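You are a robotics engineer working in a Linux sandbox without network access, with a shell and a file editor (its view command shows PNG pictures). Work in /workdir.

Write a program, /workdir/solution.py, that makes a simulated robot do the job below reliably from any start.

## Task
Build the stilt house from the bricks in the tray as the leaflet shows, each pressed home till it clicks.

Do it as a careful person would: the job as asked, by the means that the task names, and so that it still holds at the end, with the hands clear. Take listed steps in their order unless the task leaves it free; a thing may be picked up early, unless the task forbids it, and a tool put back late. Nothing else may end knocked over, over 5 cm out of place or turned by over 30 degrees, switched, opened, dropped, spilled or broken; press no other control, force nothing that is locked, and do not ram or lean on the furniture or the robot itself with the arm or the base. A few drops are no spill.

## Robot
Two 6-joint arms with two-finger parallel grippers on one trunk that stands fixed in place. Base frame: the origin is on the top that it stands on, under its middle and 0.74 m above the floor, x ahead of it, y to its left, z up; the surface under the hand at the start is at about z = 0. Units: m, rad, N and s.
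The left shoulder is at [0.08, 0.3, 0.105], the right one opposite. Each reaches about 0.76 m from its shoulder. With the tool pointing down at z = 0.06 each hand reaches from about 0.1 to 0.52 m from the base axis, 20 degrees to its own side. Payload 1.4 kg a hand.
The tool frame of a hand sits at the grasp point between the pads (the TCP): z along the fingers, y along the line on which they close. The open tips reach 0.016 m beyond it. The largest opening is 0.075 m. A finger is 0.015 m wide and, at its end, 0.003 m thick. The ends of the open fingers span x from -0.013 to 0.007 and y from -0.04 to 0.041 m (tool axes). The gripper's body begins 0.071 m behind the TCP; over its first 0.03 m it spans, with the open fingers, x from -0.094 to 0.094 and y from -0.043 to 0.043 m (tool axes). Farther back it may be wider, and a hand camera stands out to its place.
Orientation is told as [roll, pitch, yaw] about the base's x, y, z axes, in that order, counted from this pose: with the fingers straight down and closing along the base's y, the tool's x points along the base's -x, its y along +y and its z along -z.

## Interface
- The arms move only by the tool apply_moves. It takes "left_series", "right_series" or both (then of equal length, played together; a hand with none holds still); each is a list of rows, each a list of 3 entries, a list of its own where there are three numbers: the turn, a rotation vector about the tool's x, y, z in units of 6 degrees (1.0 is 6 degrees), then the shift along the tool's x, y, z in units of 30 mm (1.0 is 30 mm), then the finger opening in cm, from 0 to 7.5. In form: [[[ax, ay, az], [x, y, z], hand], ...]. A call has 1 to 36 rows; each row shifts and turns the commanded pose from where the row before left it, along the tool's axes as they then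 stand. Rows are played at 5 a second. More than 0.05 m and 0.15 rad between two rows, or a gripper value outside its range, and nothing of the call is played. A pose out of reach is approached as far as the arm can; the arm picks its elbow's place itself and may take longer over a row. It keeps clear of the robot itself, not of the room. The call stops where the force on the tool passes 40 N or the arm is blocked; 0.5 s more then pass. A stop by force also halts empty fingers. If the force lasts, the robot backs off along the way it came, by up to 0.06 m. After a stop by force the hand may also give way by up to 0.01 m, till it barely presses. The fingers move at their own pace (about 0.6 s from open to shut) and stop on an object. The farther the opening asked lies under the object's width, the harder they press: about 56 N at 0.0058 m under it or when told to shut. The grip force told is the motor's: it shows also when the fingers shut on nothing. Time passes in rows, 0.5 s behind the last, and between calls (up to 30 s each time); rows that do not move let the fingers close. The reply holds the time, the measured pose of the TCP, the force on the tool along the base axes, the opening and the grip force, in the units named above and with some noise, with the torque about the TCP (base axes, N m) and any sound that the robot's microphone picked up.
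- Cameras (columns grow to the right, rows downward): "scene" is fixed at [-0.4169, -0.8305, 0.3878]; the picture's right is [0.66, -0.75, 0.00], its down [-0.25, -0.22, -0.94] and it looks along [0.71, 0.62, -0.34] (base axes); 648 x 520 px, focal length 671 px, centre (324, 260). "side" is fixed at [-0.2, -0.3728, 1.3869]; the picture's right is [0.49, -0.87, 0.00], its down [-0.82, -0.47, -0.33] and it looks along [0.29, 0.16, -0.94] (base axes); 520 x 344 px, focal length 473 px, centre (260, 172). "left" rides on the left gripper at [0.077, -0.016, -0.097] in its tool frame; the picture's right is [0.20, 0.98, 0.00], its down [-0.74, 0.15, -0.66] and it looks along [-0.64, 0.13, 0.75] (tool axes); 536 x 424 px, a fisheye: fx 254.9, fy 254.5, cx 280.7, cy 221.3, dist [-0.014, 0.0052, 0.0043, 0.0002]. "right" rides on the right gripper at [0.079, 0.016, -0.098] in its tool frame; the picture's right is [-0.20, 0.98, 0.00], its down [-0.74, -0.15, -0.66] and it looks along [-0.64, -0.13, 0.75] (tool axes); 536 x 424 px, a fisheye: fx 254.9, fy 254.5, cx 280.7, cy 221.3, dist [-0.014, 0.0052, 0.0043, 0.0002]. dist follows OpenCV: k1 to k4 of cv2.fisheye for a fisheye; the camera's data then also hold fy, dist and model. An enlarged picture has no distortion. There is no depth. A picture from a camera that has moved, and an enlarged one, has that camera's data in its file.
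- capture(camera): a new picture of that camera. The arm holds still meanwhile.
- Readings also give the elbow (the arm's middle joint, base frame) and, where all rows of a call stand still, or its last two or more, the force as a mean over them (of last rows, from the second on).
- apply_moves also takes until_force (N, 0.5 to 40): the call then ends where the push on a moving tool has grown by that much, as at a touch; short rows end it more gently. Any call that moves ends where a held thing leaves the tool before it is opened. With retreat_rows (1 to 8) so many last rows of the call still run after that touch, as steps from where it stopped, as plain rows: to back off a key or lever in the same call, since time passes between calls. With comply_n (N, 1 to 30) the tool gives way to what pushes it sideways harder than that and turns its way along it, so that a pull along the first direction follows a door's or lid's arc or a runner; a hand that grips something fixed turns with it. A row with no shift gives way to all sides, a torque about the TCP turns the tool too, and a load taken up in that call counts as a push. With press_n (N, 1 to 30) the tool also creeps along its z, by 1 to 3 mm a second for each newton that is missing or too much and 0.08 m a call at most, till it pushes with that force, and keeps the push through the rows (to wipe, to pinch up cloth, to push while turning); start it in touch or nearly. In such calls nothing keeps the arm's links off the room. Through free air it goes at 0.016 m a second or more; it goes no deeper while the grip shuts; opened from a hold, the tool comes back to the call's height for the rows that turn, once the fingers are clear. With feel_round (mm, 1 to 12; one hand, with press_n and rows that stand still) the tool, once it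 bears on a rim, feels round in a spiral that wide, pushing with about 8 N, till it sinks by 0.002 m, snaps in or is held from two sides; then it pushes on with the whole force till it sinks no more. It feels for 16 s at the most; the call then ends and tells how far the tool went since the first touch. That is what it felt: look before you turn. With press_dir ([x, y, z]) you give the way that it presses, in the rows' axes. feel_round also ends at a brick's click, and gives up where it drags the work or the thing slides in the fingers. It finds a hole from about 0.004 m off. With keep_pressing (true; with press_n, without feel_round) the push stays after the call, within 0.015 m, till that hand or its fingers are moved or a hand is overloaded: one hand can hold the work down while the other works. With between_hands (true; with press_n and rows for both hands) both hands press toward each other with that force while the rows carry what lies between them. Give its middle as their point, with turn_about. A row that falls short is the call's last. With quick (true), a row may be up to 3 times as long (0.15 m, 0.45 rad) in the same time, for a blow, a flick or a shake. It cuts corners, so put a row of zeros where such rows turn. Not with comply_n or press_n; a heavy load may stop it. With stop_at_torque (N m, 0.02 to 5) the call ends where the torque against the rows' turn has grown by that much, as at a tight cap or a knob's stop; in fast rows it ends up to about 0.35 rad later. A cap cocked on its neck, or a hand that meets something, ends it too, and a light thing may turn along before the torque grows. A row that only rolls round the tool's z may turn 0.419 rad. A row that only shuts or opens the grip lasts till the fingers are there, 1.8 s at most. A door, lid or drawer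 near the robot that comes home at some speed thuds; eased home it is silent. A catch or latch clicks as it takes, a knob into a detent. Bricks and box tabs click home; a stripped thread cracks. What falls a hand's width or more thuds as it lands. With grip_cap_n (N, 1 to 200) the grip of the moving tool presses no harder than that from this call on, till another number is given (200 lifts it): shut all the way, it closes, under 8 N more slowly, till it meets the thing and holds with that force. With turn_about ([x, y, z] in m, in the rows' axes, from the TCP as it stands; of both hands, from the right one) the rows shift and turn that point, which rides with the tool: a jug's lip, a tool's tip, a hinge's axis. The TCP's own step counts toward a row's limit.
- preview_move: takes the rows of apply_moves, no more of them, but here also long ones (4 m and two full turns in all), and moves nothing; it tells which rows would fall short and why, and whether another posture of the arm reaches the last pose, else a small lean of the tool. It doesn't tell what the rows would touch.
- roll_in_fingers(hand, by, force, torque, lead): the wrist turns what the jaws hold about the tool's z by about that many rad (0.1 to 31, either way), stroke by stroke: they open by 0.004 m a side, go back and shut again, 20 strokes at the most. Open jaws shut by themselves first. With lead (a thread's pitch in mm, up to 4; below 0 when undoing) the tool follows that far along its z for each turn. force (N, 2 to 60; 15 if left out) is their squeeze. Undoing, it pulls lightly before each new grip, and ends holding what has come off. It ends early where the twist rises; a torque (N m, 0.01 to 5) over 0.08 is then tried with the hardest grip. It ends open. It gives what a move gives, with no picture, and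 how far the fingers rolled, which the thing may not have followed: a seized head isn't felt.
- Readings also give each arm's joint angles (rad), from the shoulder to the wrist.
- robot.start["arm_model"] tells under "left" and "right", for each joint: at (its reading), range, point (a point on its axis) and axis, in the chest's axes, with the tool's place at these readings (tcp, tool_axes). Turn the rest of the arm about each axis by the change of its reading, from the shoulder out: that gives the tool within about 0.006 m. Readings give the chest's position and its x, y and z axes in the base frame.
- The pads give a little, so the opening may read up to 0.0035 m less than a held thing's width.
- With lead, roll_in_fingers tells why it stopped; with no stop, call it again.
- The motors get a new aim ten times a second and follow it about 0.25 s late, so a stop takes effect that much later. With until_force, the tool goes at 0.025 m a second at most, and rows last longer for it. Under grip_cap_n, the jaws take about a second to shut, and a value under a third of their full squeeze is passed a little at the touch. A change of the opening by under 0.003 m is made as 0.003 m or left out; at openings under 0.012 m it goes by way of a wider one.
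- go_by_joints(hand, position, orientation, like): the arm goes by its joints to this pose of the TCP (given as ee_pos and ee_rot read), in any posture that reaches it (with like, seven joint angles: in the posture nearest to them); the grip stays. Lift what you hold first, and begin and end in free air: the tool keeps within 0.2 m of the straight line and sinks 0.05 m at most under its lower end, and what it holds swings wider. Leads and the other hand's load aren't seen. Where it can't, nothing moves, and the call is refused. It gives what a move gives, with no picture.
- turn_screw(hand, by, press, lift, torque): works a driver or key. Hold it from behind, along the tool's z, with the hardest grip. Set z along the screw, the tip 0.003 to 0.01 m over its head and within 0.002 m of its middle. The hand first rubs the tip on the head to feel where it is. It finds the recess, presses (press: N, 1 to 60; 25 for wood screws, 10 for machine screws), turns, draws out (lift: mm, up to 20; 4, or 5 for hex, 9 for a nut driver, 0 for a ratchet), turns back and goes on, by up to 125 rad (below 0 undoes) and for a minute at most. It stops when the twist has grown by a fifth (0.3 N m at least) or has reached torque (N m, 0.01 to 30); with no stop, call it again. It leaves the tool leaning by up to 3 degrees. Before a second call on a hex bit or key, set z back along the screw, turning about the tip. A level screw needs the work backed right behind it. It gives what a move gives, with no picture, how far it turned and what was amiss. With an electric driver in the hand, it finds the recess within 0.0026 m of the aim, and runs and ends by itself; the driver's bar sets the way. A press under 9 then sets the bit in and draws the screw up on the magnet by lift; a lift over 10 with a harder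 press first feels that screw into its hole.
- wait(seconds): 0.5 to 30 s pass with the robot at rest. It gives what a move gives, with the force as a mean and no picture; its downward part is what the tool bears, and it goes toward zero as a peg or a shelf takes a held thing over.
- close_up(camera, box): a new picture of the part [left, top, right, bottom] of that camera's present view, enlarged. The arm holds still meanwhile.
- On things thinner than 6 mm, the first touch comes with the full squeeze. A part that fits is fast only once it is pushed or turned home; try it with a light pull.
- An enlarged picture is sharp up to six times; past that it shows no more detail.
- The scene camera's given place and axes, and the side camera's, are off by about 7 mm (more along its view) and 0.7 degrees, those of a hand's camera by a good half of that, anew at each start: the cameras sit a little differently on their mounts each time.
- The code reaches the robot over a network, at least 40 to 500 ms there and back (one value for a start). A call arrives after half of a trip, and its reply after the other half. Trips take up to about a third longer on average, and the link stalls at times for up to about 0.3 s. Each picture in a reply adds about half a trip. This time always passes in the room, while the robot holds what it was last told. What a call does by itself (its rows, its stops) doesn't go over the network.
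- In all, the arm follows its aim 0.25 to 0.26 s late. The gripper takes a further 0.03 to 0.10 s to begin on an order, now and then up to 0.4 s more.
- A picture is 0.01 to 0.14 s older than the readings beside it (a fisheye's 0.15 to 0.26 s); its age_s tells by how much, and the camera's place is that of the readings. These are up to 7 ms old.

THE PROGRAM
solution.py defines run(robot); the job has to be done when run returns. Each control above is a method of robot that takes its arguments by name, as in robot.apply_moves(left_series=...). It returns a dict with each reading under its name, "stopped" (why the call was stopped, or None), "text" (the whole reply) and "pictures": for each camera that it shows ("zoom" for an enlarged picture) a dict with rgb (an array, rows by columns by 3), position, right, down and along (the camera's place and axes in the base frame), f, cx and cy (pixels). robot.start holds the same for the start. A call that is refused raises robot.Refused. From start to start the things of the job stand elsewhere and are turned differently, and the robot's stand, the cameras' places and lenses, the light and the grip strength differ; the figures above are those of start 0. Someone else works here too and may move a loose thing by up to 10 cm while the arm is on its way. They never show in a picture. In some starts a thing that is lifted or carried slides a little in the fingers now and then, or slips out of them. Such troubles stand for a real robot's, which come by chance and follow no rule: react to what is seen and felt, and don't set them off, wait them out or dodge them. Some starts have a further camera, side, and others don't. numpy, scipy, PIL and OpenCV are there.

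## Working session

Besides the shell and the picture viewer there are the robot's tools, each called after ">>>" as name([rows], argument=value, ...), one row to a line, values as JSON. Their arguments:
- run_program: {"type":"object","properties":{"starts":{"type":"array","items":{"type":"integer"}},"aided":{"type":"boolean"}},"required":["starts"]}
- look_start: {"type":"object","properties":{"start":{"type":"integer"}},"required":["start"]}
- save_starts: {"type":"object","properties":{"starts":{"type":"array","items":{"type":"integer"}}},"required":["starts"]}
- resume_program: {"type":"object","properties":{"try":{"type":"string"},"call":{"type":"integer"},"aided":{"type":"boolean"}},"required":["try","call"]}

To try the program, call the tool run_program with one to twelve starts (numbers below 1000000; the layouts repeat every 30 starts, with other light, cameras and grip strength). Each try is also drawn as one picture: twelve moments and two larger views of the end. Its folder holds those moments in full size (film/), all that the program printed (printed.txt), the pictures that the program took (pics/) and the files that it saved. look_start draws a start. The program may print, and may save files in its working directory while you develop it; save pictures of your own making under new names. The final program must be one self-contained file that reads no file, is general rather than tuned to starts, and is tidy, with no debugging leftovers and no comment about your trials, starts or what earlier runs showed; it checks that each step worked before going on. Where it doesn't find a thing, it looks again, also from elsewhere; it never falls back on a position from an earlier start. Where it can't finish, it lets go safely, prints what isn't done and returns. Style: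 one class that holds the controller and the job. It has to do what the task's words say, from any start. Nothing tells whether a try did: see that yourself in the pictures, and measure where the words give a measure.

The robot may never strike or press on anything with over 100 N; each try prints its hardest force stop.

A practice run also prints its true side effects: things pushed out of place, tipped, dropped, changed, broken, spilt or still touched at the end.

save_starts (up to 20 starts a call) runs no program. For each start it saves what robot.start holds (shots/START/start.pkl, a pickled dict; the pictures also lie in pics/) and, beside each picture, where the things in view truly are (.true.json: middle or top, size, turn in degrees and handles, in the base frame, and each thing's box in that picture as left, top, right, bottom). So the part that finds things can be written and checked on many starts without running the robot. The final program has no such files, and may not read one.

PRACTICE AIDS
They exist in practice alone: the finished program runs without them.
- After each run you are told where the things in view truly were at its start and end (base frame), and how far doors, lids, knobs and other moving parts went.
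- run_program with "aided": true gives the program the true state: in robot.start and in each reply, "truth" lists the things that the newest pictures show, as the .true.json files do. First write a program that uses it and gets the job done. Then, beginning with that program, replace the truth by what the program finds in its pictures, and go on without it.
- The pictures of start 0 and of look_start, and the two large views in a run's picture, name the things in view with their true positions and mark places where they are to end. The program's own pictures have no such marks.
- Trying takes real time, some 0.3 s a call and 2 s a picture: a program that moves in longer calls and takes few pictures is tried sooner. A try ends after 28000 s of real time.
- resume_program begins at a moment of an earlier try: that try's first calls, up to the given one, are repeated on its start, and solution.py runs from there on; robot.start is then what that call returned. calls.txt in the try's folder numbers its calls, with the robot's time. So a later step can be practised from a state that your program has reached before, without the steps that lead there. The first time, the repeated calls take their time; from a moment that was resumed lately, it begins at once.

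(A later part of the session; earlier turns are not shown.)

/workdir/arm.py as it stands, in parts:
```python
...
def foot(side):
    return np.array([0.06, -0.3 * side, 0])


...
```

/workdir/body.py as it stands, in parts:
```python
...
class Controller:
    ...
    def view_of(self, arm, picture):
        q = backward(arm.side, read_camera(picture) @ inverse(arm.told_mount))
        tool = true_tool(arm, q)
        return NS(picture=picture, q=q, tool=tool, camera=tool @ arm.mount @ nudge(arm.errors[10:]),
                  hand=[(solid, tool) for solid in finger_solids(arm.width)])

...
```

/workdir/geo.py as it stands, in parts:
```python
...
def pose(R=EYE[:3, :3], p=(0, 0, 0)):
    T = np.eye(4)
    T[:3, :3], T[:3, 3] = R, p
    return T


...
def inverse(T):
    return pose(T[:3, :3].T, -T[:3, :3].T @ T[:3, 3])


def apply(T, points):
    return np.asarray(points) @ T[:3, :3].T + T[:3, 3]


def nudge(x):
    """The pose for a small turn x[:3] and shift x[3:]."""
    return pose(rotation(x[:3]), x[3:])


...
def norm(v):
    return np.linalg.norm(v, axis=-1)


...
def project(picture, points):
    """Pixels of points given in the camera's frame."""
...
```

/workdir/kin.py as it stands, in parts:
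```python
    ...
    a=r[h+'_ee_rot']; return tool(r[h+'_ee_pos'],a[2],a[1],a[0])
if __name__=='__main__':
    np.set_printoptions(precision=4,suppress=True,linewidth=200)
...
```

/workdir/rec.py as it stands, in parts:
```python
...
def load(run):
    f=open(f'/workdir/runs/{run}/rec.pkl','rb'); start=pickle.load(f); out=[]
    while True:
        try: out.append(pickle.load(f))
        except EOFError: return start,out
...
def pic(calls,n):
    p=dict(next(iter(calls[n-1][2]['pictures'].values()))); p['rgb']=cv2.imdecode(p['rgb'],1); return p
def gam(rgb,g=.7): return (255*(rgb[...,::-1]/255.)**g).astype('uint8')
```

```bash
cd /workdir && cat dev.py rec.py dbg.py && cat exp2.py && cat exp3.py
```

```text
"""development-only helpers: logging, recording, overlays"""
import time,pickle,os,traceback
from dbg import *
np.set_printoptions(precision=2,suppress=True,linewidth=220)
LOG=open('log.txt','w')
def log(*a): print(*a,file=LOG,flush=True)
class Rec:
    def __init__(s,robot):
        s._r=robot; s.start=robot.start; s.Refused=robot.Refused; s.n=0; s.f=open('rec.pkl','wb'); s.truth={}; s.clock=0
        pickle.dump(robot.start,s.f)
    def __getattr__(s,name):
        def f(**k):
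            s.n+=1
            try: r=getattr(s._r,name)(**k)
            except s.Refused as e:
                log('REFUSED',name,e); pickle.dump((name,k,str(e)),s.f); raise
            c=dict(r)
            if 'pictures' in r: c['pictures']={a:dict(p,rgb=cv2.imencode('.png',p['rgb'])[1]) for a,p in r['pictures'].items()}
            pickle.dump((name,k,c),s.f); s.f.flush(); s.last=r; s.clock=r.get('clock',s.clock)
            return r
        return f
def overlay(name,*fits):
    ims=[cv2.resize(dots(show(f.patch,2),f.patch,f.edges,f.T,merits=f.merits),(500,500),interpolation=cv2.INTER_AREA) for f in fits if f.count]
    if ims: cv2.imwrite(name+'.jpg',np.hstack(ims))
from body import *
import pickle
def load(run):
    f=open(f'/workdir/runs/{run}/rec.pkl','rb'); start=pickle.load(f); out=[]
    while True:
        try: out.append(pickle.load(f))
        except EOFError: return start,out
def commands(start,calls,name='right'):
    side=1 if name=='right' else -1; T=read_tool(start,name); out=[]
    for i,(c,k,r) in enumerate(calls):
        if c=='go_by_joints' and k['hand']==name: o=k['orientation']; T=pose(rz(o[2])@ry(o[1])@rx(o[0])@DOWN,k['position'])
        elif c=='apply_moves' and name+'_series' in k:
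            for w,p,g in k[name+'_series']: T=T@nudge(np.r_[np.radians(6)*np.array(w),.03*np.array(p)])
        else: continue
        if isinstance(r,dict): out.append((i+1,backward(side,T),backward(side,read_tool(r,name)),r))
    return out
def pic(calls,n):
    p=dict(next(iter(calls[n-1][2]['pictures'].values()))); p['rgb']=cv2.imdecode(p['rgb'],1); return p
def gam(rgb,g=.7): return (255*(rgb[...,::-1]/255.)**g).astype('uint8')
from geo import *
import pickle
from tools_sheet import sheet
def campose(p): return pose(np.array([p['right'],p['down'],p['along']]).T,p['position'])
def truth_pose(t): return pose(rz(np.radians(t['yaw'])),[t['centre'][0],t['centre'][1],t['foot_top_z'][0]])
def show(patch,z=2,gam=.6): return cv2.resize((255*(patch.rgb[...,::-1]/255.)**gam).astype('uint8'),None,fx=z,fy=z,interpolation=cv2.INTER_CUBIC)
def dots(im,patch,edges,T,col=(0,255,255),merits=None):
    z=im.shape[0]/len(patch.valid)
    for i,u in enumerate((edge_pixels(patch,edges,T)[0]+.5)*z-.5):
        c=col if merits is None or merits[i]>.15 else (255,0,255)
        cv2.circle(im,(int(round(u[0]*8)),int(round(u[1]*8))),7,c,-1,cv2.LINE_AA,3)
    return im
import sys; sys.path.insert(0,'/workdir')
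from body import *; from dev import *
def down(p,yaw=0,pitch=0): return pose(rz(yaw)@ry(pitch)@DOWN,p)
def run(robot):
    try: go(Rec(robot))
    except Exception: log(traceback.format_exc())
def go(robot):
    c=Controller(robot); a=c.right; truth=robot.start['truth']; G=[(SHAPES['green'],EYE)]
    base=truth_pose([t for t in truth if 'green' in t['name']][0])
    b0=base
    def to(T,straight=False,**k):
        q=joints_for(a,T); assert joint_room(q)>0.02
        c.follow(a,[line(1,a.q,q) if straight else sweep(a.q,q)],**k); return q
    def fine(T,pace=.4):
        q0=a.q; q=to(T,True,pace=pace,hold=1); log('   fine',robot.n,gap(T,c.tool(a))*1e3,'dq',(q-q0)*1e3,'err',(a.q-q)*1e3)
    to(down([.2,-.5,.14],-1)); log('mount',c.find_mount(a),gap(a.told_mount,a.mount)*1e3)
    for yaw,d,z in((0,.03,.13),(.8,.02,.1),(1.6,.0,.13),(.3,.0,.07),(-.8,.0,.12),(-.3,.06,.1)):
        T=down(base[:3,3]+rz(yaw)@[-d,0,z]+[-.03,0,0],yaw)
        if joint_room(joints_for(a,T))<.05: continue
        to(T,hold=1); v=c.look(a,base[:3,3],.11); first=not a.sightings
        tb=[truth_pose(t) for t in robot.last['truth'] if 'green' in t['name']]
        if tb and norm(tb[0][:3,3]-b0[:3,3])>.005:
            log('MOVED'); base=b0=tb[0]; a.sightings=[]; first=True; v=c.look(a,base[:3,3],.11)
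        f=c.fit(v,G,base,[.06 if first else .02]*3+[.03]*3,.03 if first else .012,np.radians([-6,-4,-2,0,2,4,6] if first else [0])[::1])
        log('cal %.2f'%f.score,gap(base,f.T)*1e3)
        if f.score>.45: a.sightings.append((v.q,inverse(v.camera)@f.T)); base=c.calibrate(a,base,.02)
    log('errors',a.errors*1e3,base[:3,3])
    k=0; house=list(G); rng=np.random.default_rng(int(abs(base[0,3])*1e5))
    spots={'brown':[(-.048,.048,0),(0,.048,0),(.048,.048,0)],'blue':[],'beige':[(0,-.04,0)],'red':[],'white':[(0,.008,0)],'black':[],'grey':[],'yellow':[]}
    if robot.start['truth'][0]['yaw']>100: spots={'brown':[(-.048,.048,0),(0,.048,0)],'grey':[(.048,.048,0)],'red':[(-.04,-.032,0)],'black':[(.032,-.032,1)]}
    for t in truth:
        kind=t['name'].split()[0]
        if not spots.get(kind): continue
        P=truth_pose(t); S=SHAPES[kind]
        others=[np.array(u['centre']) for u in truth if u is not t]
        best=None
        for i in range(4):
            if i%2 and kind not in('brown','blue'): continue
            g=down([-.006*S.slope,0,max(.0015,S.height-.011-.002*S.slope)+TIP],i*np.pi/2); q=joints_for(a,P@g); room=min(joint_room(q),joint_room(joints_for(a,shift(z=.1)@P@g)))
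            if room<.05: continue
            sp=spots[kind][0]
            Ls=[pose(rz((sp[2]+j*4/S.turns)*np.pi/2),(*sp[:2],PLATE)) for j in range(S.turns)]
            if S.slope: Ls.append(Ls[0]@pose(rz(np.pi)))
            L=max(Ls,key=lambda L:(lambda q:-9 if joint_room(q)<.1 else -abs(q[5]-.3))(joints_for(a,base@L@g)))
            if joint_room(joints_for(a,base@L@g))<.1: continue
            free=min(norm((apply(P@g,p)-o)[:2]) for o in others for p in([0,.03,0],[0,-.03,0],[-.03,.03,0],[-.03,-.03,0]))
            s=min(free,.05)*30-abs(q[5])*.2
            if best is None or s>best[0]: best=(s,g,L)
        if best is None or t['centre'][0]>.39 or t['centre'][1]>-.1: continue
        spots[kind].pop(0); _,g,L=best; wide=2*S.half[1]; c.grip(a,wide+.014)
        to(shift(z=.1)@P@g); to(shift(z=.04)@P@g,True,hold=1)
        f=c.fit(c.look(a,apply(P,[0,0,.01]),.075),[(S,EYE)],P,[.004,.004,.05,.01,.01,.003],.018,np.radians([-3,0,3])); overlay(f'pick{k}',f)
        log(kind,'pick %.2f'%f.score,gap(P,f.T)*1e3); P=f.T
        if f.score<.33: to(shift(z=.1)@P@g,True); continue
        fine(shift(z=.015)@P@g); fine(P@g,.2); H=inverse(c.tool(a))@P
        c.grip(a,0); log('  width',a.width,c.reply['right_grasp_force'])
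        to(shift(z=.1)@P@g,True,hold=1)
        def inhand(H,v,spread):
            T=v.tool@H; f=c.fit(v,[(S,EYE)],T,spread,.005); return f,inverse(v.tool)@f.T
        v=c.look(a,apply(c.tool(a)@H,[0,0,.01]),.06); f,H2=inhand(H,v,[.02,.02,.03,.002,.002,.001]); overlay(f'hand{k}',f)
        log('  inhand %.2f'%f.score,gap(H,H2)*1e3,'H',H2[:3,3]*1e3); H=H0=H2
        to(shift(z=.08)@base@L@inverse(H)); to(shift(z=.025)@base@L@inverse(H),True,hold=1)
        def measure(tag,wide=False):
            nonlocal base,H
            v=c.look(a,apply(base@L,[0,0,.01]),.08)
            fh,H=inhand(H0,v,[.02,.02,.02,.001,.001,.001])
            fb=c.fit(v,house,base,[.01,.01,.02,.003,.003,.002],.006,others=[(S,fh.T)],centre=apply(base@L,[0,0,0]),radius=.075); base=fb.T
            overlay(f'{tag}{k}_{robot.n}',fh,fb); rel=gap(base@L,fh.T)
            log('  ',tag,robot.n,'%.2f %.2f'%(fh.score,fb.score),'rel',rel*1e3,'H',gap(H0,H)*1e3,'base',base[:3,3]*1e3); return rel
        measure('hover')
        off=rng.choice([0,0,.001,.002]); an=rng.uniform(0,6.3); D=L@shift(off*np.cos(an),off*np.sin(an),0)
        fine(base@D@shift(z=.015)@inverse(H),.2); measure('near')
        fine(base@D@shift(z=.006)@inverse(H),.1); measure('touch')
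        for opt in(dict(press_n=8),dict(press_n=15),dict(press_n=30),dict(press_n=30,feel_round=4),dict(press_n=30,feel_round=4)):
            if a.command is None: c.resync(a)
            d=(inverse(c.tool(a))@base)[:3,2]; t0=c.tool(a); c0=robot.clock
            if 'feel_round' not in opt: opt['keep_pressing']=True
            c.play(a,[a.command]*12,press_dir=(-d).tolist(),**opt)
            r=c.reply; log('  PRESS',opt,'%.1fs'%(robot.clock-c0),'moved',gap(t0,c.tool(a))*1e3,{x:r[x] for x in r if not x.startswith(('left','chest','text','truth','pict','right_ee','right_j','right_el','right jo','clock','right_ft','right_gr','right_st'))})
            clicked='click' in r['text'].lower()
            measure('pressed'); a.command=a.q if opt.get('keep_pressing') and opt['press_n']<30 else None
            if clicked: break
        a.command=None; c.resync(a); c.play(a,[a.command]); measure('relaxed')
        c.grip(a,wide+.008); to(shift(z=.04)@c.tool(a),True,pace=.5,hold=1); house.append((S,L))
        v=c.look(a,apply(base@L,[0,0,.01]),.075); fb=c.fit(v,house,base,[.01,.01,.02,.003,.003,.002],.005,centre=apply(base@L,[0,0,0]),radius=.07); base=fb.T
        f=c.fit(v,[(S,EYE)],base@L,[.03,.03,.03,.003,.003,.003],.005); log('  after %.2f'%f.score,gap(base@L,f.T)*1e3); overlay(f'after{k}',f,fb)
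        to(shift(z=.06)@c.tool(a),True); k+=1
import sys; sys.path.insert(0,'/workdir')
from body import *; from dev import *
def run(robot):
    try: go(Rec(robot))
    except Exception: log(traceback.format_exc())
def polar(a,az,r,z,pitch=0,yaw=0):
    az=a.side*np.radians(az)
    return pose(rz(az+a.side*np.radians(yaw))@ry(-np.radians(pitch))@DOWN,foot(a.side)+rz(az)@[r,0,z])
def go(robot):
    c=Controller(robot); V=[]; G=[(SHAPES['green'],EYE)]
    def to(a,T):
        q=joints_for(a,T)
        if joint_room(q)<.02: log('skip',T[:3,3]); return False
        c.follow(a,[sweep(a.q,q)],hold=1); return True
    def keep(tag,a,v):
        if v: V.append((tag,a.name,robot.n,a.width))
    def snap(tag,a):
        robot.capture(camera=a.name); V.append((tag,a.name,robot.n,a.width))
    def plate():
        t=[t for t in robot.last.get('truth',[])+robot.start['truth'] if 'green base' in t['name']]; return np.array(t[0]['centre'])
    to(c.left,polar(c.left,-30,.2,.15))
    for a in c.arms:
        to(a,polar(a,-55,.2,.15)); n=robot.n; log('mount',c.find_mount(a),gap(a.told_mount,a.mount)*1e3); V.append(('mount',a.name,a.mount,a.told_mount))
        c.grip(a,0)
        poses=[(-55,.2,.15,0),(0,.2,.15,0),(55,.2,.15,0),(42,.3,.18,15),(0,.3,.18,15),(-45,.3,.18,15)]
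        if a.side<0: poses=poses[:5]
        for p in poses:
            if not to(a,polar(a,*p)): continue
            snap('survey',a); g=plate()
            keep('plate',a,c.look(a,g,.12))
            for box in([70,20,290,240],[260,20,480,240]):
                robot.close_up(camera=a.name,box=box); V.append(('tile',a.name,robot.n,a.width))
        if a.side>0:
            for az in(-20,25):
                to(a,polar(a,az,.26,.24,45)); snap('leaflet',a)
                if az>0: robot.close_up(camera=a.name,box=[130,10,430,310]); V.append(('read',a.name,robot.n,a.width))
        g=plate(); d=g-foot(a.side); az=np.degrees(np.arctan2(d[1],d[0]))*a.side; r=min(norm(d[:2]),.44)
        for daz,dr,z,pitch,yaw in(((0,-.07,.1,0,0),(-25,-.04,.13,0,70),(20,-.04,.13,0,-70),(0,-.03,.15,-5,0)) if a.side>0 else((-8,-.07,.13,5,0),(-22,-.07,.13,5,45))):
            if to(a,polar(a,az+daz,r+dr,z,pitch,yaw)): keep('plate',a,c.look(a,g,.12))
        to(a,polar(a,-45,.2,.15))
    pickle.dump(V,open('views.pkl','wb'))
```

View /workdir/start0/pics/000_scene.png

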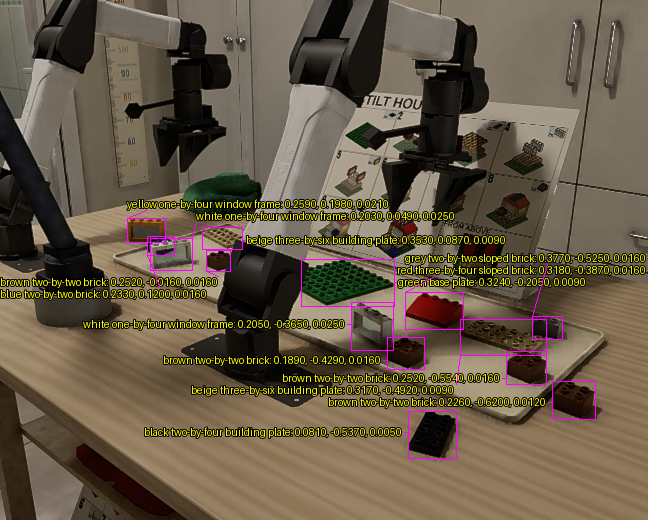

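View /workdir/start0/pics/000_side.png

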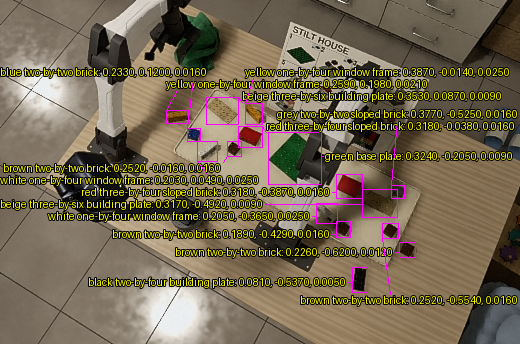

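```bash
cd /workdir && ls shots/0 shots/0/pics && python3 -c "
import json,glob
f=glob.glob('shots/0/pics/*side*true.json')[0]
t=json.load(open(f)); print(type(t)); 
for x in (t if isinstance(t,list) else t['things'])[:30]: print(x)
" | cut -c1-260; ls v | head -50
```

```text
shots/0:
pics
start.pkl

shots/0/pics:
000_left.json
000_left.png
000_left.true.json
000_right.json
000_right.png
000_right.true.json
000_scene.json
000_scene.png
000_scene.true.json
000_side.json
000_side.png
000_side.true.json
<class 'dict'>
{'name': 'green base plate', 'centre': [0.324, -0.205, 0.009], 'size': [0.128, 0.128, 0.011], 'yaw': 77.0, 'tilt': 0, 'foot_top_z': [0.004, 0.015], 'box': [268, 132, 321, 184]}
{'name': 'brown two-by-two brick', 'centre': [0.226, -0.62, 0.012], 'size': [0.032, 0.032, 0.023], 'yaw': 90.0, 'tilt': 0, 'foot_top_z': [0.0, 0.023], 'box': [399, 242, 415, 257]}
{'name': 'brown two-by-two brick', 'centre': [0.189, -0.429, 0.016], 'size': [0.032, 0.032, 0.023], 'yaw': -92.0, 'tilt': 0, 'foot_top_z': [0.004, 0.027], 'box': [336, 221, 350, 237]}
{'name': 'brown two-by-two brick', 'centre': [0.252, -0.016, 0.016], 'size': [0.032, 0.032, 0.023], 'yaw': 84.0, 'tilt': 0, 'foot_top_z': [0.004, 0.027], 'box': [227, 141, 241, 156]}
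{'name': 'brown two-by-two brick', 'centre': [0.252, -0.554, 0.016], 'size': [0.032, 0.032, 0.023], 'yaw': -5.0, 'tilt': 0, 'foot_top_z': [0.004, 0.027], 'box': [382, 223, 398, 238]}
{'name': 'beige three-by-six building plate', 'centre': [0.317, -0.492, 0.009], 'size': [0.096, 0.048, 0.011], 'yaw': 92.0, 'tilt': 0, 'foot_top_z': [0.004, 0.015], 'box': [362, 189, 397, 217]}
{'name': 'beige three-by-six building plate', 'centre': [0.353, 0.087, 0.009], 'size': [0.096, 0.048, 0.011], 'yaw': 78.0, 'tilt': 0, 'foot_top_z': [0.004, 0.015], 'box': [206, 97, 238, 124]}
{'name': 'white one-by-four window frame', 'centre': [0.203, 0.049, 0.025], 'size': [0.064, 0.016, 0.043], 'yaw': 159.0, 'tilt': 0, 'foot_top_z': [0.004, 0.047], 'box': [197, 141, 217, 161]}
{'name': 'white one-by-four window frame', 'centre': [0.205, -0.365, 0.025], 'size': [0.064, 0.016, 0.043], 'yaw': -104.0, 'tilt': 0, 'foot_top_z': [0.004, 0.047], 'box': [316, 203, 337, 223]}
{'name': 'yellow one-by-four window frame', 'centre': [0.259, 0.198, 0.021], 'size': [0.064, 0.016, 0.043], 'yaw': -50.0, 'tilt': 0, 'foot_top_z': [0.0, 0.043], 'box': [166, 110, 188, 123]}
{'name': 'yellow one-by-four window frame', 'centre': [0.387, -0.014, 0.025], 'size': [0.064, 0.016, 0.043], 'yaw': 72.0, 'tilt': 0, 'foot_top_z': [0.004, 0.047], 'box': [245, 103, 262, 124]}
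{'name': 'red three-by-four sloped brick', 'centre': [0.318, -0.387, 0.016], 'size': [0.048, 0.064, 0.023], 'yaw': -177.0, 'tilt': 0, 'foot_top_z': [0.004, 0.027], 'box': [336, 174, 362, 198]}
{'name': 'red three-by-four sloped brick', 'centre': [0.318, -0.038, 0.016], 'size': [0.048, 0.064, 0.023], 'yaw': 3.0, 'tilt': 0, 'foot_top_z': [0.004, 0.027], 'box': [238, 126, 262, 147]}
{'name': 'black two-by-four building plate', 'centre': [0.081, -0.537, 0.005], 'size': [0.064, 0.032, 0.011], 'yaw': -162.0, 'tilt': 0, 'foot_top_z': [0.0, 0.011], 'box': [352, 267, 367, 292]}
{'name': 'grey two-by-two sloped brick', 'centre': [0.377, -0.525, 0.016], 'size': [0.032, 0.032, 0.023], 'yaw': 14.0, 'tilt': 0, 'foot_top_z': [0.004, 0.027], 'box': [391, 185, 404, 198]}
{'name': 'blue two-by-two brick', 'centre': [0.233, 0.12, 0.016], 'size': [0.032, 0.032, 0.023], 'yaw': 104.0, 'tilt': 0, 'foot_top_z': [0.004, 0.027], 'box': [187, 128, 200, 141]}
a.png
b.png
bricks.pkl
cal.pkl
fing.pkl
platefits.pkl
scene0.png
scene1.png
scene2.png
```

```bash
cd /workdir && cat > lay.py <<'E'
import json,glob,pickle
from body import *
def layout(n):
    seen={}
    for f in glob.glob(f'/workdir/shots/{n}/pics/*true.json'):
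        for t in json.load(open(f))['things']: seen[(t['name'],tuple(t['centre']))]=t
    return list(seen.values())
COL=dict(green=(40,140,40),brown=(30,60,110),beige=(130,190,215),white=(250,250,250),yellow=(0,220,250),red=(30,30,220),black=(10,10,10),grey=(130,130,130),blue=(200,80,20))
def draw(things,S=330):
    im=np.full((int(.85*S),int(1.25*S),3),200,np.uint8); px=lambda p:(int((.45-p[1])*S),int((.8-p[0])*S))
    for s in(1,-1):
        cv2.circle(im,px(foot(s)),int(.45*S),(0,0,0),1); cv2.circle(im,px(foot(s)),int(.04*S),(0,0,0),-1)
    for t in things:
        k=t['name'].split()[0]
        if k not in COL: continue
        c=np.array([(a*t['size'][0]/2,b*t['size'][1]/2,0) for a,b in((1,1),(1,-1),(-1,-1),(-1,1))])@rz(np.radians(t['yaw'])).T+t['centre']
        P=np.array([px(p) for p in c]); cv2.fillPoly(im,[P],COL[k])
        if t['foot_top_z'][0]<.002: cv2.polylines(im,[P],True,(255,0,255),1)
    return im
if __name__=='__main__':
    ims=[]
    for n in range(30):
        L=layout(n); im=draw(L,255); cv2.putText(im,f'{n} ({len(L)})',(3,14),0,.5,(0,0,0)); ims.append(im)
    cv2.imwrite('v/a.png',np.vstack([np.hstack(ims[i:i+5]) for i in range(0,30,5)]))
E
python3 lay.py
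```

```text
(no output)
```

View /workdir/v/a.png

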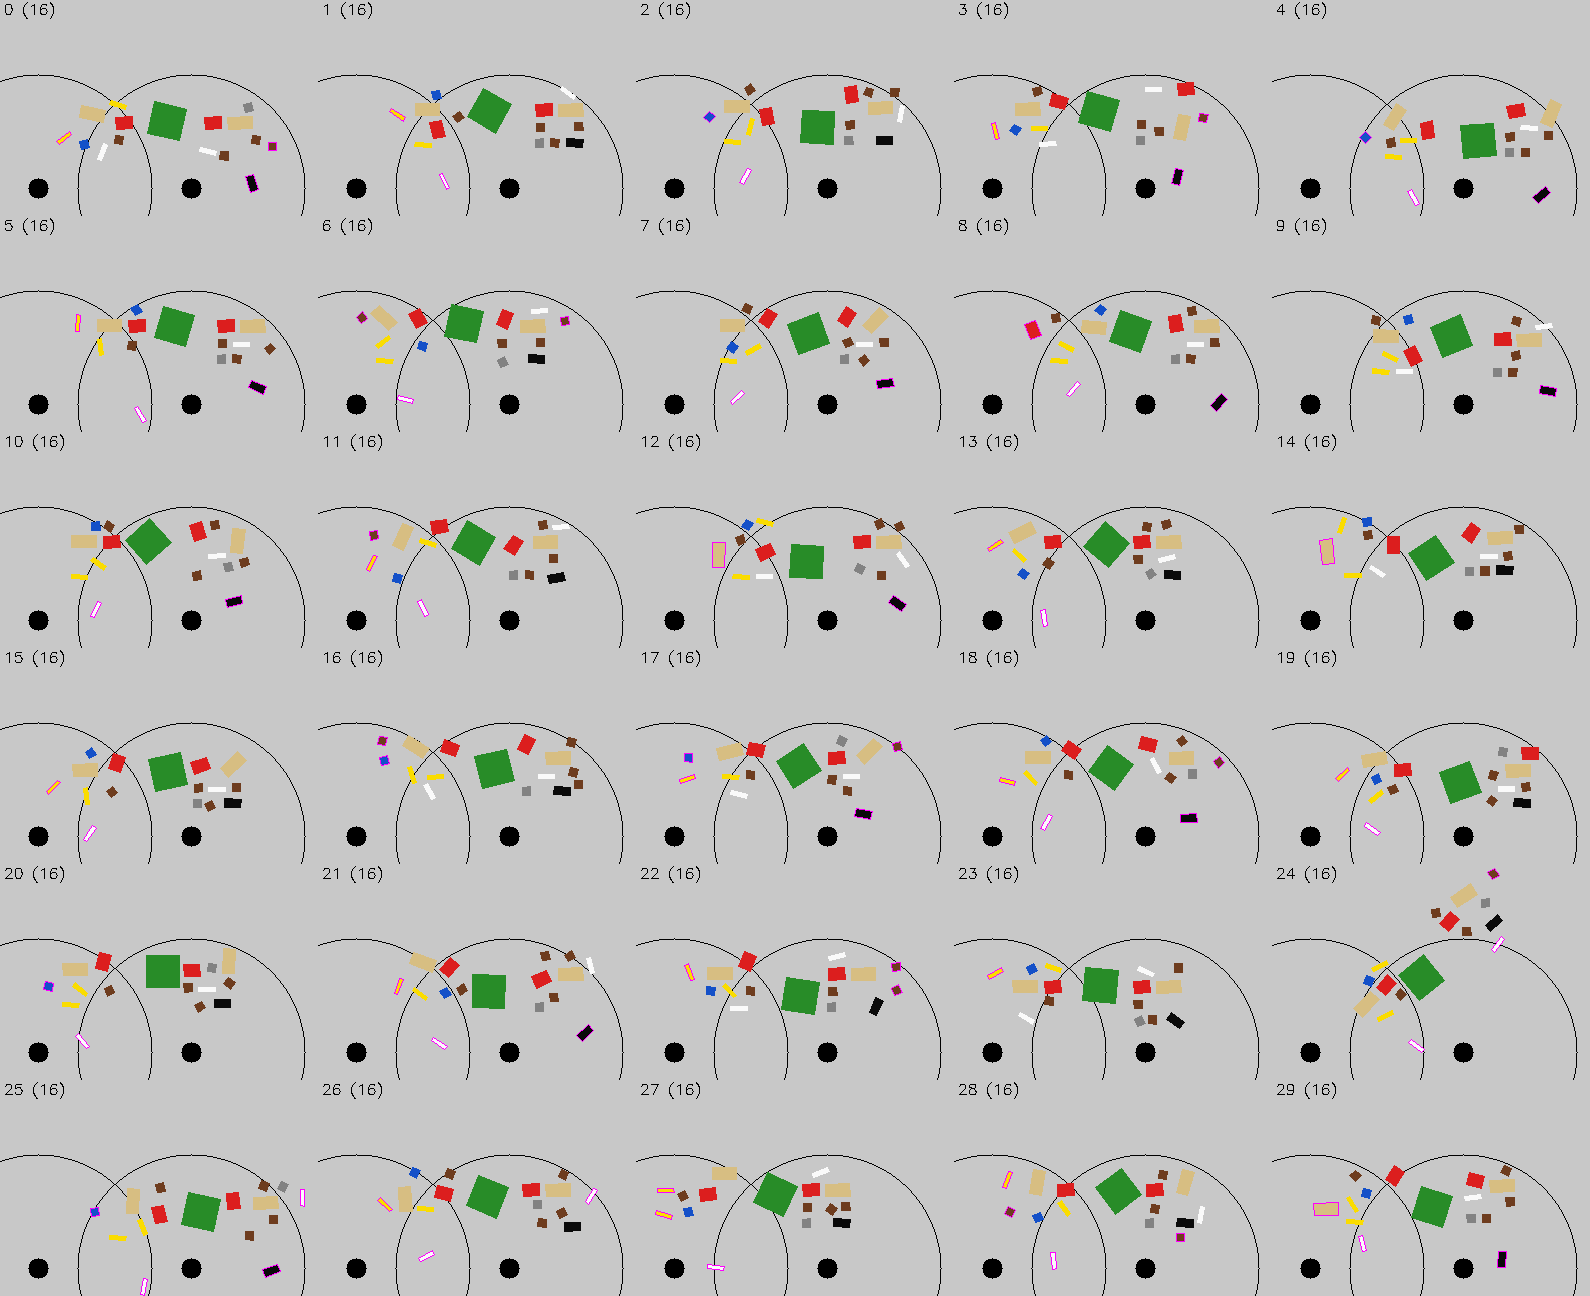

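```bash
cd /workdir && cat > off.py <<'E'
"""offline access to run 012"""
from rec import *; from dbg import *
import time
np.set_printoptions(precision=2,suppress=True,linewidth=200)
class Off:
    def __init__(s,st,C=Controller):
        s.start,s.calls=load(f'012_start{st}'); s.V=pickle.load(open(f'/workdir/runs/012_start{st}/views.pkl','rb'))
        s.c=C(NS(start=s.start))
        for v in s.V:
            if v[0]=='mount': getattr(s.c,v[1]).mount=v[2]
    def items(s,tag,hand=None): return [v for v in s.V if v[0]==tag and hand in(None,v[1])]
    def view(s,v):
        a=getattr(s.c,v[1]); a.width=v[3]; return s.c.view_of(a,pic(s.calls,v[2]))
    def truth(s,n=None):
        T={}
        for r in [s.start]+[c[2] for c in s.calls[:n]]:
            for t in (r.get('truth',[]) if isinstance(r,dict) else []):
                T[(t['name'],round(t['centre'][0],2),round(t['centre'][1],2))]=t
        return list(T.values())
E
python3 - <<'E'
from off import *
ims=[]
for st in (33,44,49):
    o=Off(st); print(st,len(o.truth()),[(v[0][0],v[1][0]) for v in o.V if v[0]=='plate'].__len__())
    it=o.items('survey'); ims.append(np.hstack([gam(pic(o.calls,it[i][2])['rgb'],.8) for i in (1,4,9)]))
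cv2.imwrite('v/a.png',np.vstack(ims))
E
```

```text
33 16 12
44 16 12
49 16 11
```

View /workdir/v/a.png

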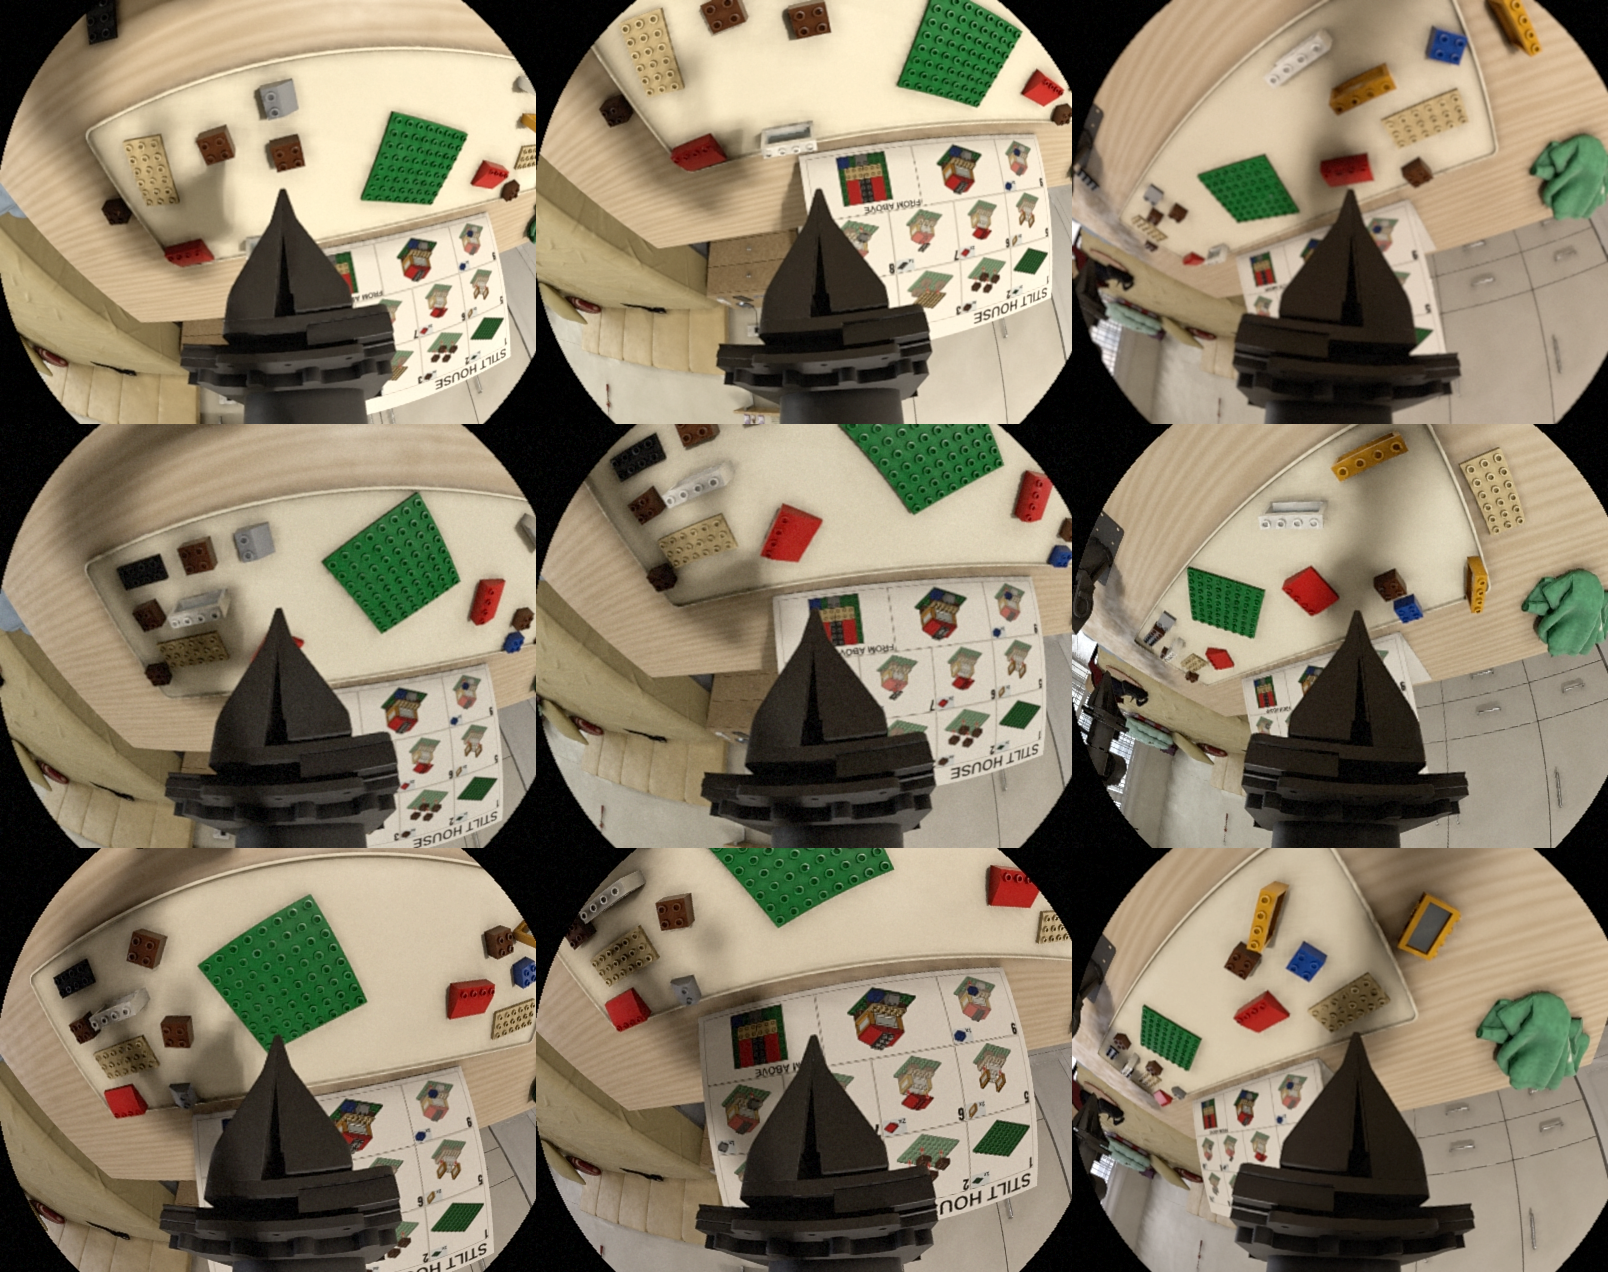

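```bash
cd /workdir && cat > t10.py <<'E'
from off import *
def rays(picture,pixels):
    u=(np.asarray(pixels,float)+.5-(picture['cx'],picture['cy']))/(picture['f'],picture.get('fy',picture['f']))
    return np.c_[u,np.ones(len(u))]
G=SHAPES['green']
OUT=np.vstack([G.corners,np.c_[G.corners[:,:2]*(0.0595/0.0638),np.full(8,PLATE+STUD_HEIGHT)]])
def outline_fit(view):
    p=view.picture; rgb=cv2.GaussianBlur(p['rgb'].astype(np.float32),(0,0),1.5)+6
    g=np.log(rgb[...,1]/rgb[...,0])
    m=cv2.morphologyEx((g>.3).astype(np.uint8),cv2.MORPH_OPEN,np.ones((5,5)))
    cs=cv2.findContours(m,cv2.RETR_EXTERNAL,cv2.CHAIN_APPROX_NONE)[0]
    if not cs: return None
    c=max(cs,key=cv2.contourArea); h=cv2.convexHull(c)[:,0].astype(float)
    d=rays(p,h)@view.camera[:3,:3].T; o=view.camera[:3,3]; P=o+d*((.01-o[2])/d[:,2:])
    (x,y),(w,hh),an=cv2.minAreaRect(P[:,:2].astype(np.float32)*1000)
    T0=pose(rz(np.radians(an)),(x/1000,y/1000,TRAY))
    t=np.arange(48)*np.pi/24; D=np.c_[np.cos(t),np.sin(t)]; want=(h@D.T).max(0); px=p['f']/norm(T0[:3,3]-o)
    def res(x):
        T=T0@nudge(x); return np.r_[((project(p,apply(inverse(view.camera)@T,OUT))@D.T).max(0)-want)/px/.001,x/[.06,.06,.1,.05,.05,.02]]
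    r=least_squares(res,np.zeros(6),loss='cauchy',x_scale=.01)
    return T0@nudge(r.x),np.abs(r.fun[:48]).mean()
res={}
for st in (33,44,49,54,59,42):
    o=Off(st); res[st]=[]
    for v in o.items('plate'):
        view=o.view(v); t=time.process_time(); r=outline_fit(view)
        if r is None: print('none'); continue
        T,e=r
        f=o.c.fit(view,[(G,EYE)],T,[.04,.04,.04,.01,.01,.0099],.005)
        print(st,v[1],'e %.2f score %.2f'%(e,f.score),gap(T,f.T)*1e3,f.T[:3,3]*1e3,'tilt',f.T[:2,2]*1e3,'%.2fs'%(time.process_time()-t))
        res[st].append((v[1],view.q,inverse(view.camera)@f.T,f.score,getattr(f,'information',None)))
pickle.dump(res,open('v/plate2.pkl','wb'))
E
python3 t10.py
```

```text
33 right e 0.28 score 0.47 [ -7.11 -12.17  -4.55  -4.67   3.     4.87] [ 349.7  -132.66  -20.42] tilt [96.01 52.91] 0.13s
33 right e 0.28 score 0.49 [-14.18  -3.6   -2.18  -2.13   3.49   3.14] [ 372.34 -153.29    0.35] tilt [ 3.14 94.32] 0.15s
33 right e 0.31 score 0.56 [-26.18  -1.29  -5.32  -1.43   2.84   3.89] [ 358.24 -152.48   -4.76] tilt [42.33 90.1 ] 0.12s
33 right e 0.42 score 0.52 [  1.29 -28.41   1.92  -3.06   0.37   2.82] [ 349.27 -128.29  -14.91] tilt [97.41 38.15] 0.09s
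33 right e 1.33 score 0.51 [-30.82 -11.93  -5.95  -1.64   2.08   3.1 ] [ 359.1  -138.54   -5.81] tilt [45.14 88.03] 0.12s
33 right e 3.09 score 0.47 [-27.88 -29.49 -19.8   -3.48  -1.02   4.11] [ 354.92 -136.73  -11.54] tilt [72.67 78.36] 0.12s
33 right e 11.41 score 0.16 [ 10.4  -15.1    6.11  -1.46   1.43  -0.65] [ 383.26 -184.05  -38.6 ] tilt [-253.52 -144.9 ] 0.11s
33 left e 53.68 score 0.23 [-22.28 -20.98  37.75  -0.73  -2.55  -4.06] [ 383.67 -176.37  -11.  ] tilt [-113.88   -4.83] 0.06s
33 left e 6.29 score 0.06 [18.44  8.27  0.42  1.28  1.57  0.52] [ 460.83 -478.45 -221.48] tilt [481.06 739.52] 0.10s
33 left e 0.26 score 0.35 [-5.16  4.11  2.77  4.8   4.82  4.8 ] [ 351.08 -136.09    6.82] tilt [18.91 36.41] 0.11s
33 left e 0.25 score 0.37 [-6.17  0.08  6.65  5.02  4.38  5.67] [ 350.08 -135.66    3.6 ] tilt [25.15 42.95] 0.12s
33 left e 1.15 score 0.13 [ 21.   -12.18  -7.56  -1.5    2.24  -2.96] [ 337.83 -234.5   -64.91] tilt [167.34 318.66] 0.13s
44 right e 0.42 score 0.44 [-11.15 -37.7  -10.73  -4.26  -0.72   4.86] [ 308.27 -172.47   -0.33] tilt [ 10.65 -12.3 ] 0.09s
44 right e 0.32 score 0.53 [ -4.19 -13.87   3.5   -2.73   1.74   3.62] [ 297.39 -178.11   -4.19] tilt [ 23.41 -11.58] 0.12s
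44 right e 0.37 score 0.53 [-2.69 -7.48  2.57 -0.71  0.99  4.95] [ 296.92 -173.64   -5.18] tilt [ 23.98 -11.13] 0.09s
44 right e 22.32 score 0.48 [-47.69 177.44  -8.99  -1.71   0.24  17.44] [ 307.64 -168.84    1.24] tilt [ 22.67 -23.93] 0.09s
44 right e 1.44 score 0.52 [-30.16 -47.3   -1.41  -1.48   0.02   1.82] [ 301.12 -174.69   -2.7 ] tilt [ 16.26 -12.89] 0.12s
44 right e 8.72 score 0.51 [  2.65 -12.82  -7.78  -2.95  -2.65   3.98] [ 306.74 -174.85   -1.47] tilt [ 11.55 -15.69] 0.11s
44 right e 1.03 score 0.49 [-48.02 -36.4    3.1   -0.63   1.76   2.77] [ 299.41 -173.45   -3.55] tilt [ 17.54 -21.95] 0.12s
44 right e 0.15 score 0.58 [ -1.33 -18.55   4.19  -1.36   0.27   2.82] [ 301.51 -174.93   -2.24] tilt [ 17.66 -11.25] 0.12s
44 left e 3.96 score 0.17 [ 38.06  13.77 -10.97  -3.17  -2.8   -5.44] [ 351.21 -306.78  -79.47] tilt [-168.98   88.53] 0.09s
44 left e 0.31 score 0.52 [-18.5   -1.58   0.49   1.53   4.58   3.34] [ 313.37 -174.37   -3.35] tilt [ -7.64 -14.87] 0.11s
44 left e 0.64 score 0.58 [-32.7  -23.93  20.57   2.04   4.63   4.93] [ 307.55 -177.87   -0.43] tilt [-13.43  -7.3 ] 0.11s
44 left e 8.38 score 0.57 [-26.35 -34.43  35.59   9.39   9.78   9.93] [ 309.17 -176.66   -3.39] tilt [-15.09 -11.21] 0.11s
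49 right e 0.45 score 0.51 [ -7.75 -30.55 -13.47  -2.02  -0.4    1.48] [ 261.82 -302.86   -8.77] tilt [20.01 49.92] 0.10s
49 right e 0.21 score 0.66 [-30.28 -30.38   2.65  -0.99   0.6    3.42] [ 273.92 -291.86   -0.88] tilt [-27.58  20.63] 0.13s
49 right e 0.25 score 0.49 [-2.3  -8.27 -0.16 -2.48  4.09  6.28] [ 272.08 -275.96    0.14] tilt [-21.89 -29.42] 0.08s
49 right e 1.99 score 0.61 [-38.82 -50.73  -0.42  -1.72   0.21   2.78] [ 271.83 -290.96    1.77] tilt [-28.34  17.41] 0.11s
49 right e 0.22 score 0.58 [ -5.37 -20.93  -9.23  -2.78  -0.95   3.02] [ 272.05 -295.22    0.84] tilt [-21.8   27.07] 0.11s
49 right e 0.15 score 0.60 [-25.09  -0.82  -3.9   -0.34   1.91   2.21] [ 274.32 -288.17    2.85] tilt [-31.27   8.34] 0.11s
49 right e 0.54 score 0.63 [-77.76 -70.58   2.44  -0.87   0.67   3.56] [ 273.86 -292.58   -0.67] tilt [-29.17  18.27] 0.12s
49 left e 0.50 score 0.54 [-23.41 -10.27   6.91   0.45   4.86   2.69] [ 247.29 -317.69   14.23] tilt [-45.76  27.66] 0.09s
49 left e 0.40 score 0.48 [-17.57   2.32   2.64   1.52   6.28   3.11] [ 261.88 -298.84   -0.66] tilt [-50.58  -4.93] 0.10s
49 left e 0.47 score 0.50 [-24.09  -8.36   9.67   0.95   5.17   3.27] [ 255.29 -311.71   12.76] tilt [-42.66  33.72] 0.12s
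49 left e 5.48 score 0.15 [ 20.46  30.05 -30.66   0.05  -5.45  -6.71] [ 104.82 -742.3  -238.35] tilt [349.   223.25] 0.10s
54 right e 0.34 score 0.49 [  0.16 -31.56  -2.47  -3.1   -0.48   2.1 ] [ 348.5  -143.66  -10.5 ] tilt [40.83 26.82] 0.10s
54 right e 0.27 score 0.56 [  3.   -22.81   9.08  -3.99   2.13   3.56] [ 356.67 -152.31    1.63] tilt [-0.32 37.66] 0.12s
54 right e 0.25 score 0.59 [ -8.53 -26.53   5.46  -1.97   1.23   3.32] [ 350.13 -152.14   -1.85] tilt [15.38 39.12] 0.12s
54 right e 0.65 score 0.53 [ -7.05 -19.27  -9.31  -2.41  -1.15   2.96] [ 347.74 -141.41   -6.2 ] tilt [50.94 20.85] 0.09s
54 right e 0.90 score 0.54 [-45.37 -59.64  -5.79  -1.26  -0.18   2.28] [ 350.51 -144.94   -3.05] tilt [17.46 39.59] 0.12s
54 right e 5.64 score 0.26 [-18.86 -16.65 -18.2   -1.2   -3.67   5.2 ] [ 352.14 -139.98  -13.29] tilt [61.97 12.13] 0.12s
54 right e 2.53 score 0.55 [-40.13 -19.08   3.35  -0.56   2.65   3.7 ] [ 351.73 -146.57   -0.63] tilt [ 5.57 33.45] 0.11s
54 left e 7.79 score 0.21 [-31.09  23.2  -75.78  -4.22  -0.49  -1.28] [ 408.08 -316.47 -107.11] tilt [-107.06   25.32] 0.08s
54 left e 6.02 score 0.19 [-15.04  -1.26  19.26  -1.35  -5.78   0.53] [ 426.12 -362.98 -147.39] tilt [-433.15  158.72] 0.09s
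54 left e 0.25 score 0.57 [-20.69  -4.33   6.5    1.1    4.36   3.05] [ 334.62 -132.99   -8.19] tilt [ 35.25 -18.24] 0.12s
54 left e 0.19 score 0.59 [-22.5   -1.19   6.29   0.72   2.88   2.07] [ 337.83 -135.37   -4.52] tilt [41.91 -8.11] 0.12s
54 left e 1.91 score 0.21 [-4.15 10.77 -5.48  3.92 -0.99 -2.59] [ 334.11 -158.87  -25.39] tilt [160.34  23.47] 0.12s
59 right e 0.42 score 0.50 [  4.71 -10.62  -0.95  -3.29   1.69   6.2 ] [ 291.05 -172.27    0.28] tilt [ 18.27 -22.05] 0.09s
59 right e 0.31 score 0.60 [-27.66   8.75  -3.69  -0.57   3.65   4.3 ] [ 298.88 -168.88   -3.07] tilt [ 33.63 -11.88] 0.11s
59 right e 0.28 score 0.55 [-27.43  -2.48   3.23   0.69   1.93   3.9 ] [ 302.95 -179.86   -1.2 ] tilt [26.04  7.1 ] 0.09s
59 right e 0.27 score 0.57 [-31.34 -16.35  -6.95  -1.2    1.96   2.97] [ 293.82 -173.08   -1.35] tilt [ 28.38 -14.33] 0.12s
59 right e 3.26 score 0.57 [-17.25 -28.21  -7.87  -2.25  -0.15   2.84] [ 292.98 -176.52   -0.17] tilt [ 21.02 -17.18] 0.11s
59 right e 1.93 score 0.61 [-38.97  19.1    0.07   0.39   2.1    2.66] [ 296.62 -169.6    -2.67] tilt [ 29.01 -22.06] 0.12s
59 right e 0.29 score 0.61 [-18.19  12.41  -5.56  -0.13   1.37   3.77] [ 294.84 -176.09   -0.91] tilt [ 33.35 -17.78] 0.12s
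59 left e 11.64 score 0.42 [-22.64 -42.91  44.62  23.12  19.54  20.56] [ 327.32 -185.26   -1.98] tilt [-10.44  35.02] 0.09s
59 left e 0.31 score 0.44 [-1.08  8.99  4.59  7.61  4.83  5.84] [ 321.6  -183.07    4.28] tilt [13.82 17.5 ] 0.11s
59 left e 1.35 score 0.17 [-6.38 15.84 -2.12  0.1  -0.15 -4.42] [ 316.49 -210.09  -26.85] tilt [ 42.34 130.78] 0.12s
59 left e 1.00 score 0.19 [-59.94  31.94   8.66   1.93  -0.31  -4.2 ] [ 288.85 -331.08 -109.36] tilt [110.56 381.86] 0.10s
42 right e 0.23 score 0.54 [-15.08  15.45  -6.39  -0.89   1.92   4.26] [ 283.61 -220.55   -2.48] tilt [30.09 13.85] 0.12s
42 right e 0.42 score 0.50 [-31.29  -2.82   4.6    0.98   3.79   4.41] [ 291.14 -221.87   -0.53] tilt [15.92 11.72] 0.11s
42 right e 0.37 score 0.51 [-17.04 -16.71   6.79   0.98   1.4    3.94] [ 288.4  -225.14   -0.98] tilt [23.17 19.42] 0.10s
42 right e 0.16 score 0.47 [-33.72   6.1   -8.46  -0.11   1.95   1.71] [ 286.25 -222.09   -2.81] tilt [22.28 14.56] 0.12s
42 right e 1.56 score 0.50 [-24.73 -28.45  -3.9   -2.26   0.99   3.52] [ 286.83 -222.08   -3.75] tilt [17.4  12.61] 0.13s
42 right e 1.98 score 0.49 [-39.22  37.53  -2.07   1.54   2.18   3.87] [ 287.71 -219.34   -2.48] tilt [16.18  4.15] 0.12s
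42 right e 0.17 score 0.55 [-19.07  13.72  -4.75   0.23   1.61   3.57] [ 285.9  -223.27   -1.43] tilt [25.29 16.59] 0.12s
42 left e 0.60 score 0.65 [-22.62   0.29  12.76  14.13   6.97  10.62] [ 272.24 -252.18    8.43] tilt [-35.12  41.23] 0.08s
42 left e 0.35 score 0.55 [ 4.25 17.49 -1.09  7.82  2.47  5.3 ] [ 281.41 -226.08    2.24] tilt [-49.17  -1.12] 0.11s
42 left e 0.49 score 0.62 [ -1.04 -19.31   4.71  12.49   3.63  10.75] [ 277.25 -236.67    8.67] tilt [-41.21  27.39] 0.12s
42 left e 2.10 score 0.17 [-13.47  19.15  42.78   6.24  -1.88   3.41] [ 229.61 -400.33 -113.77] tilt [-67.71 340.39] 0.13s
```

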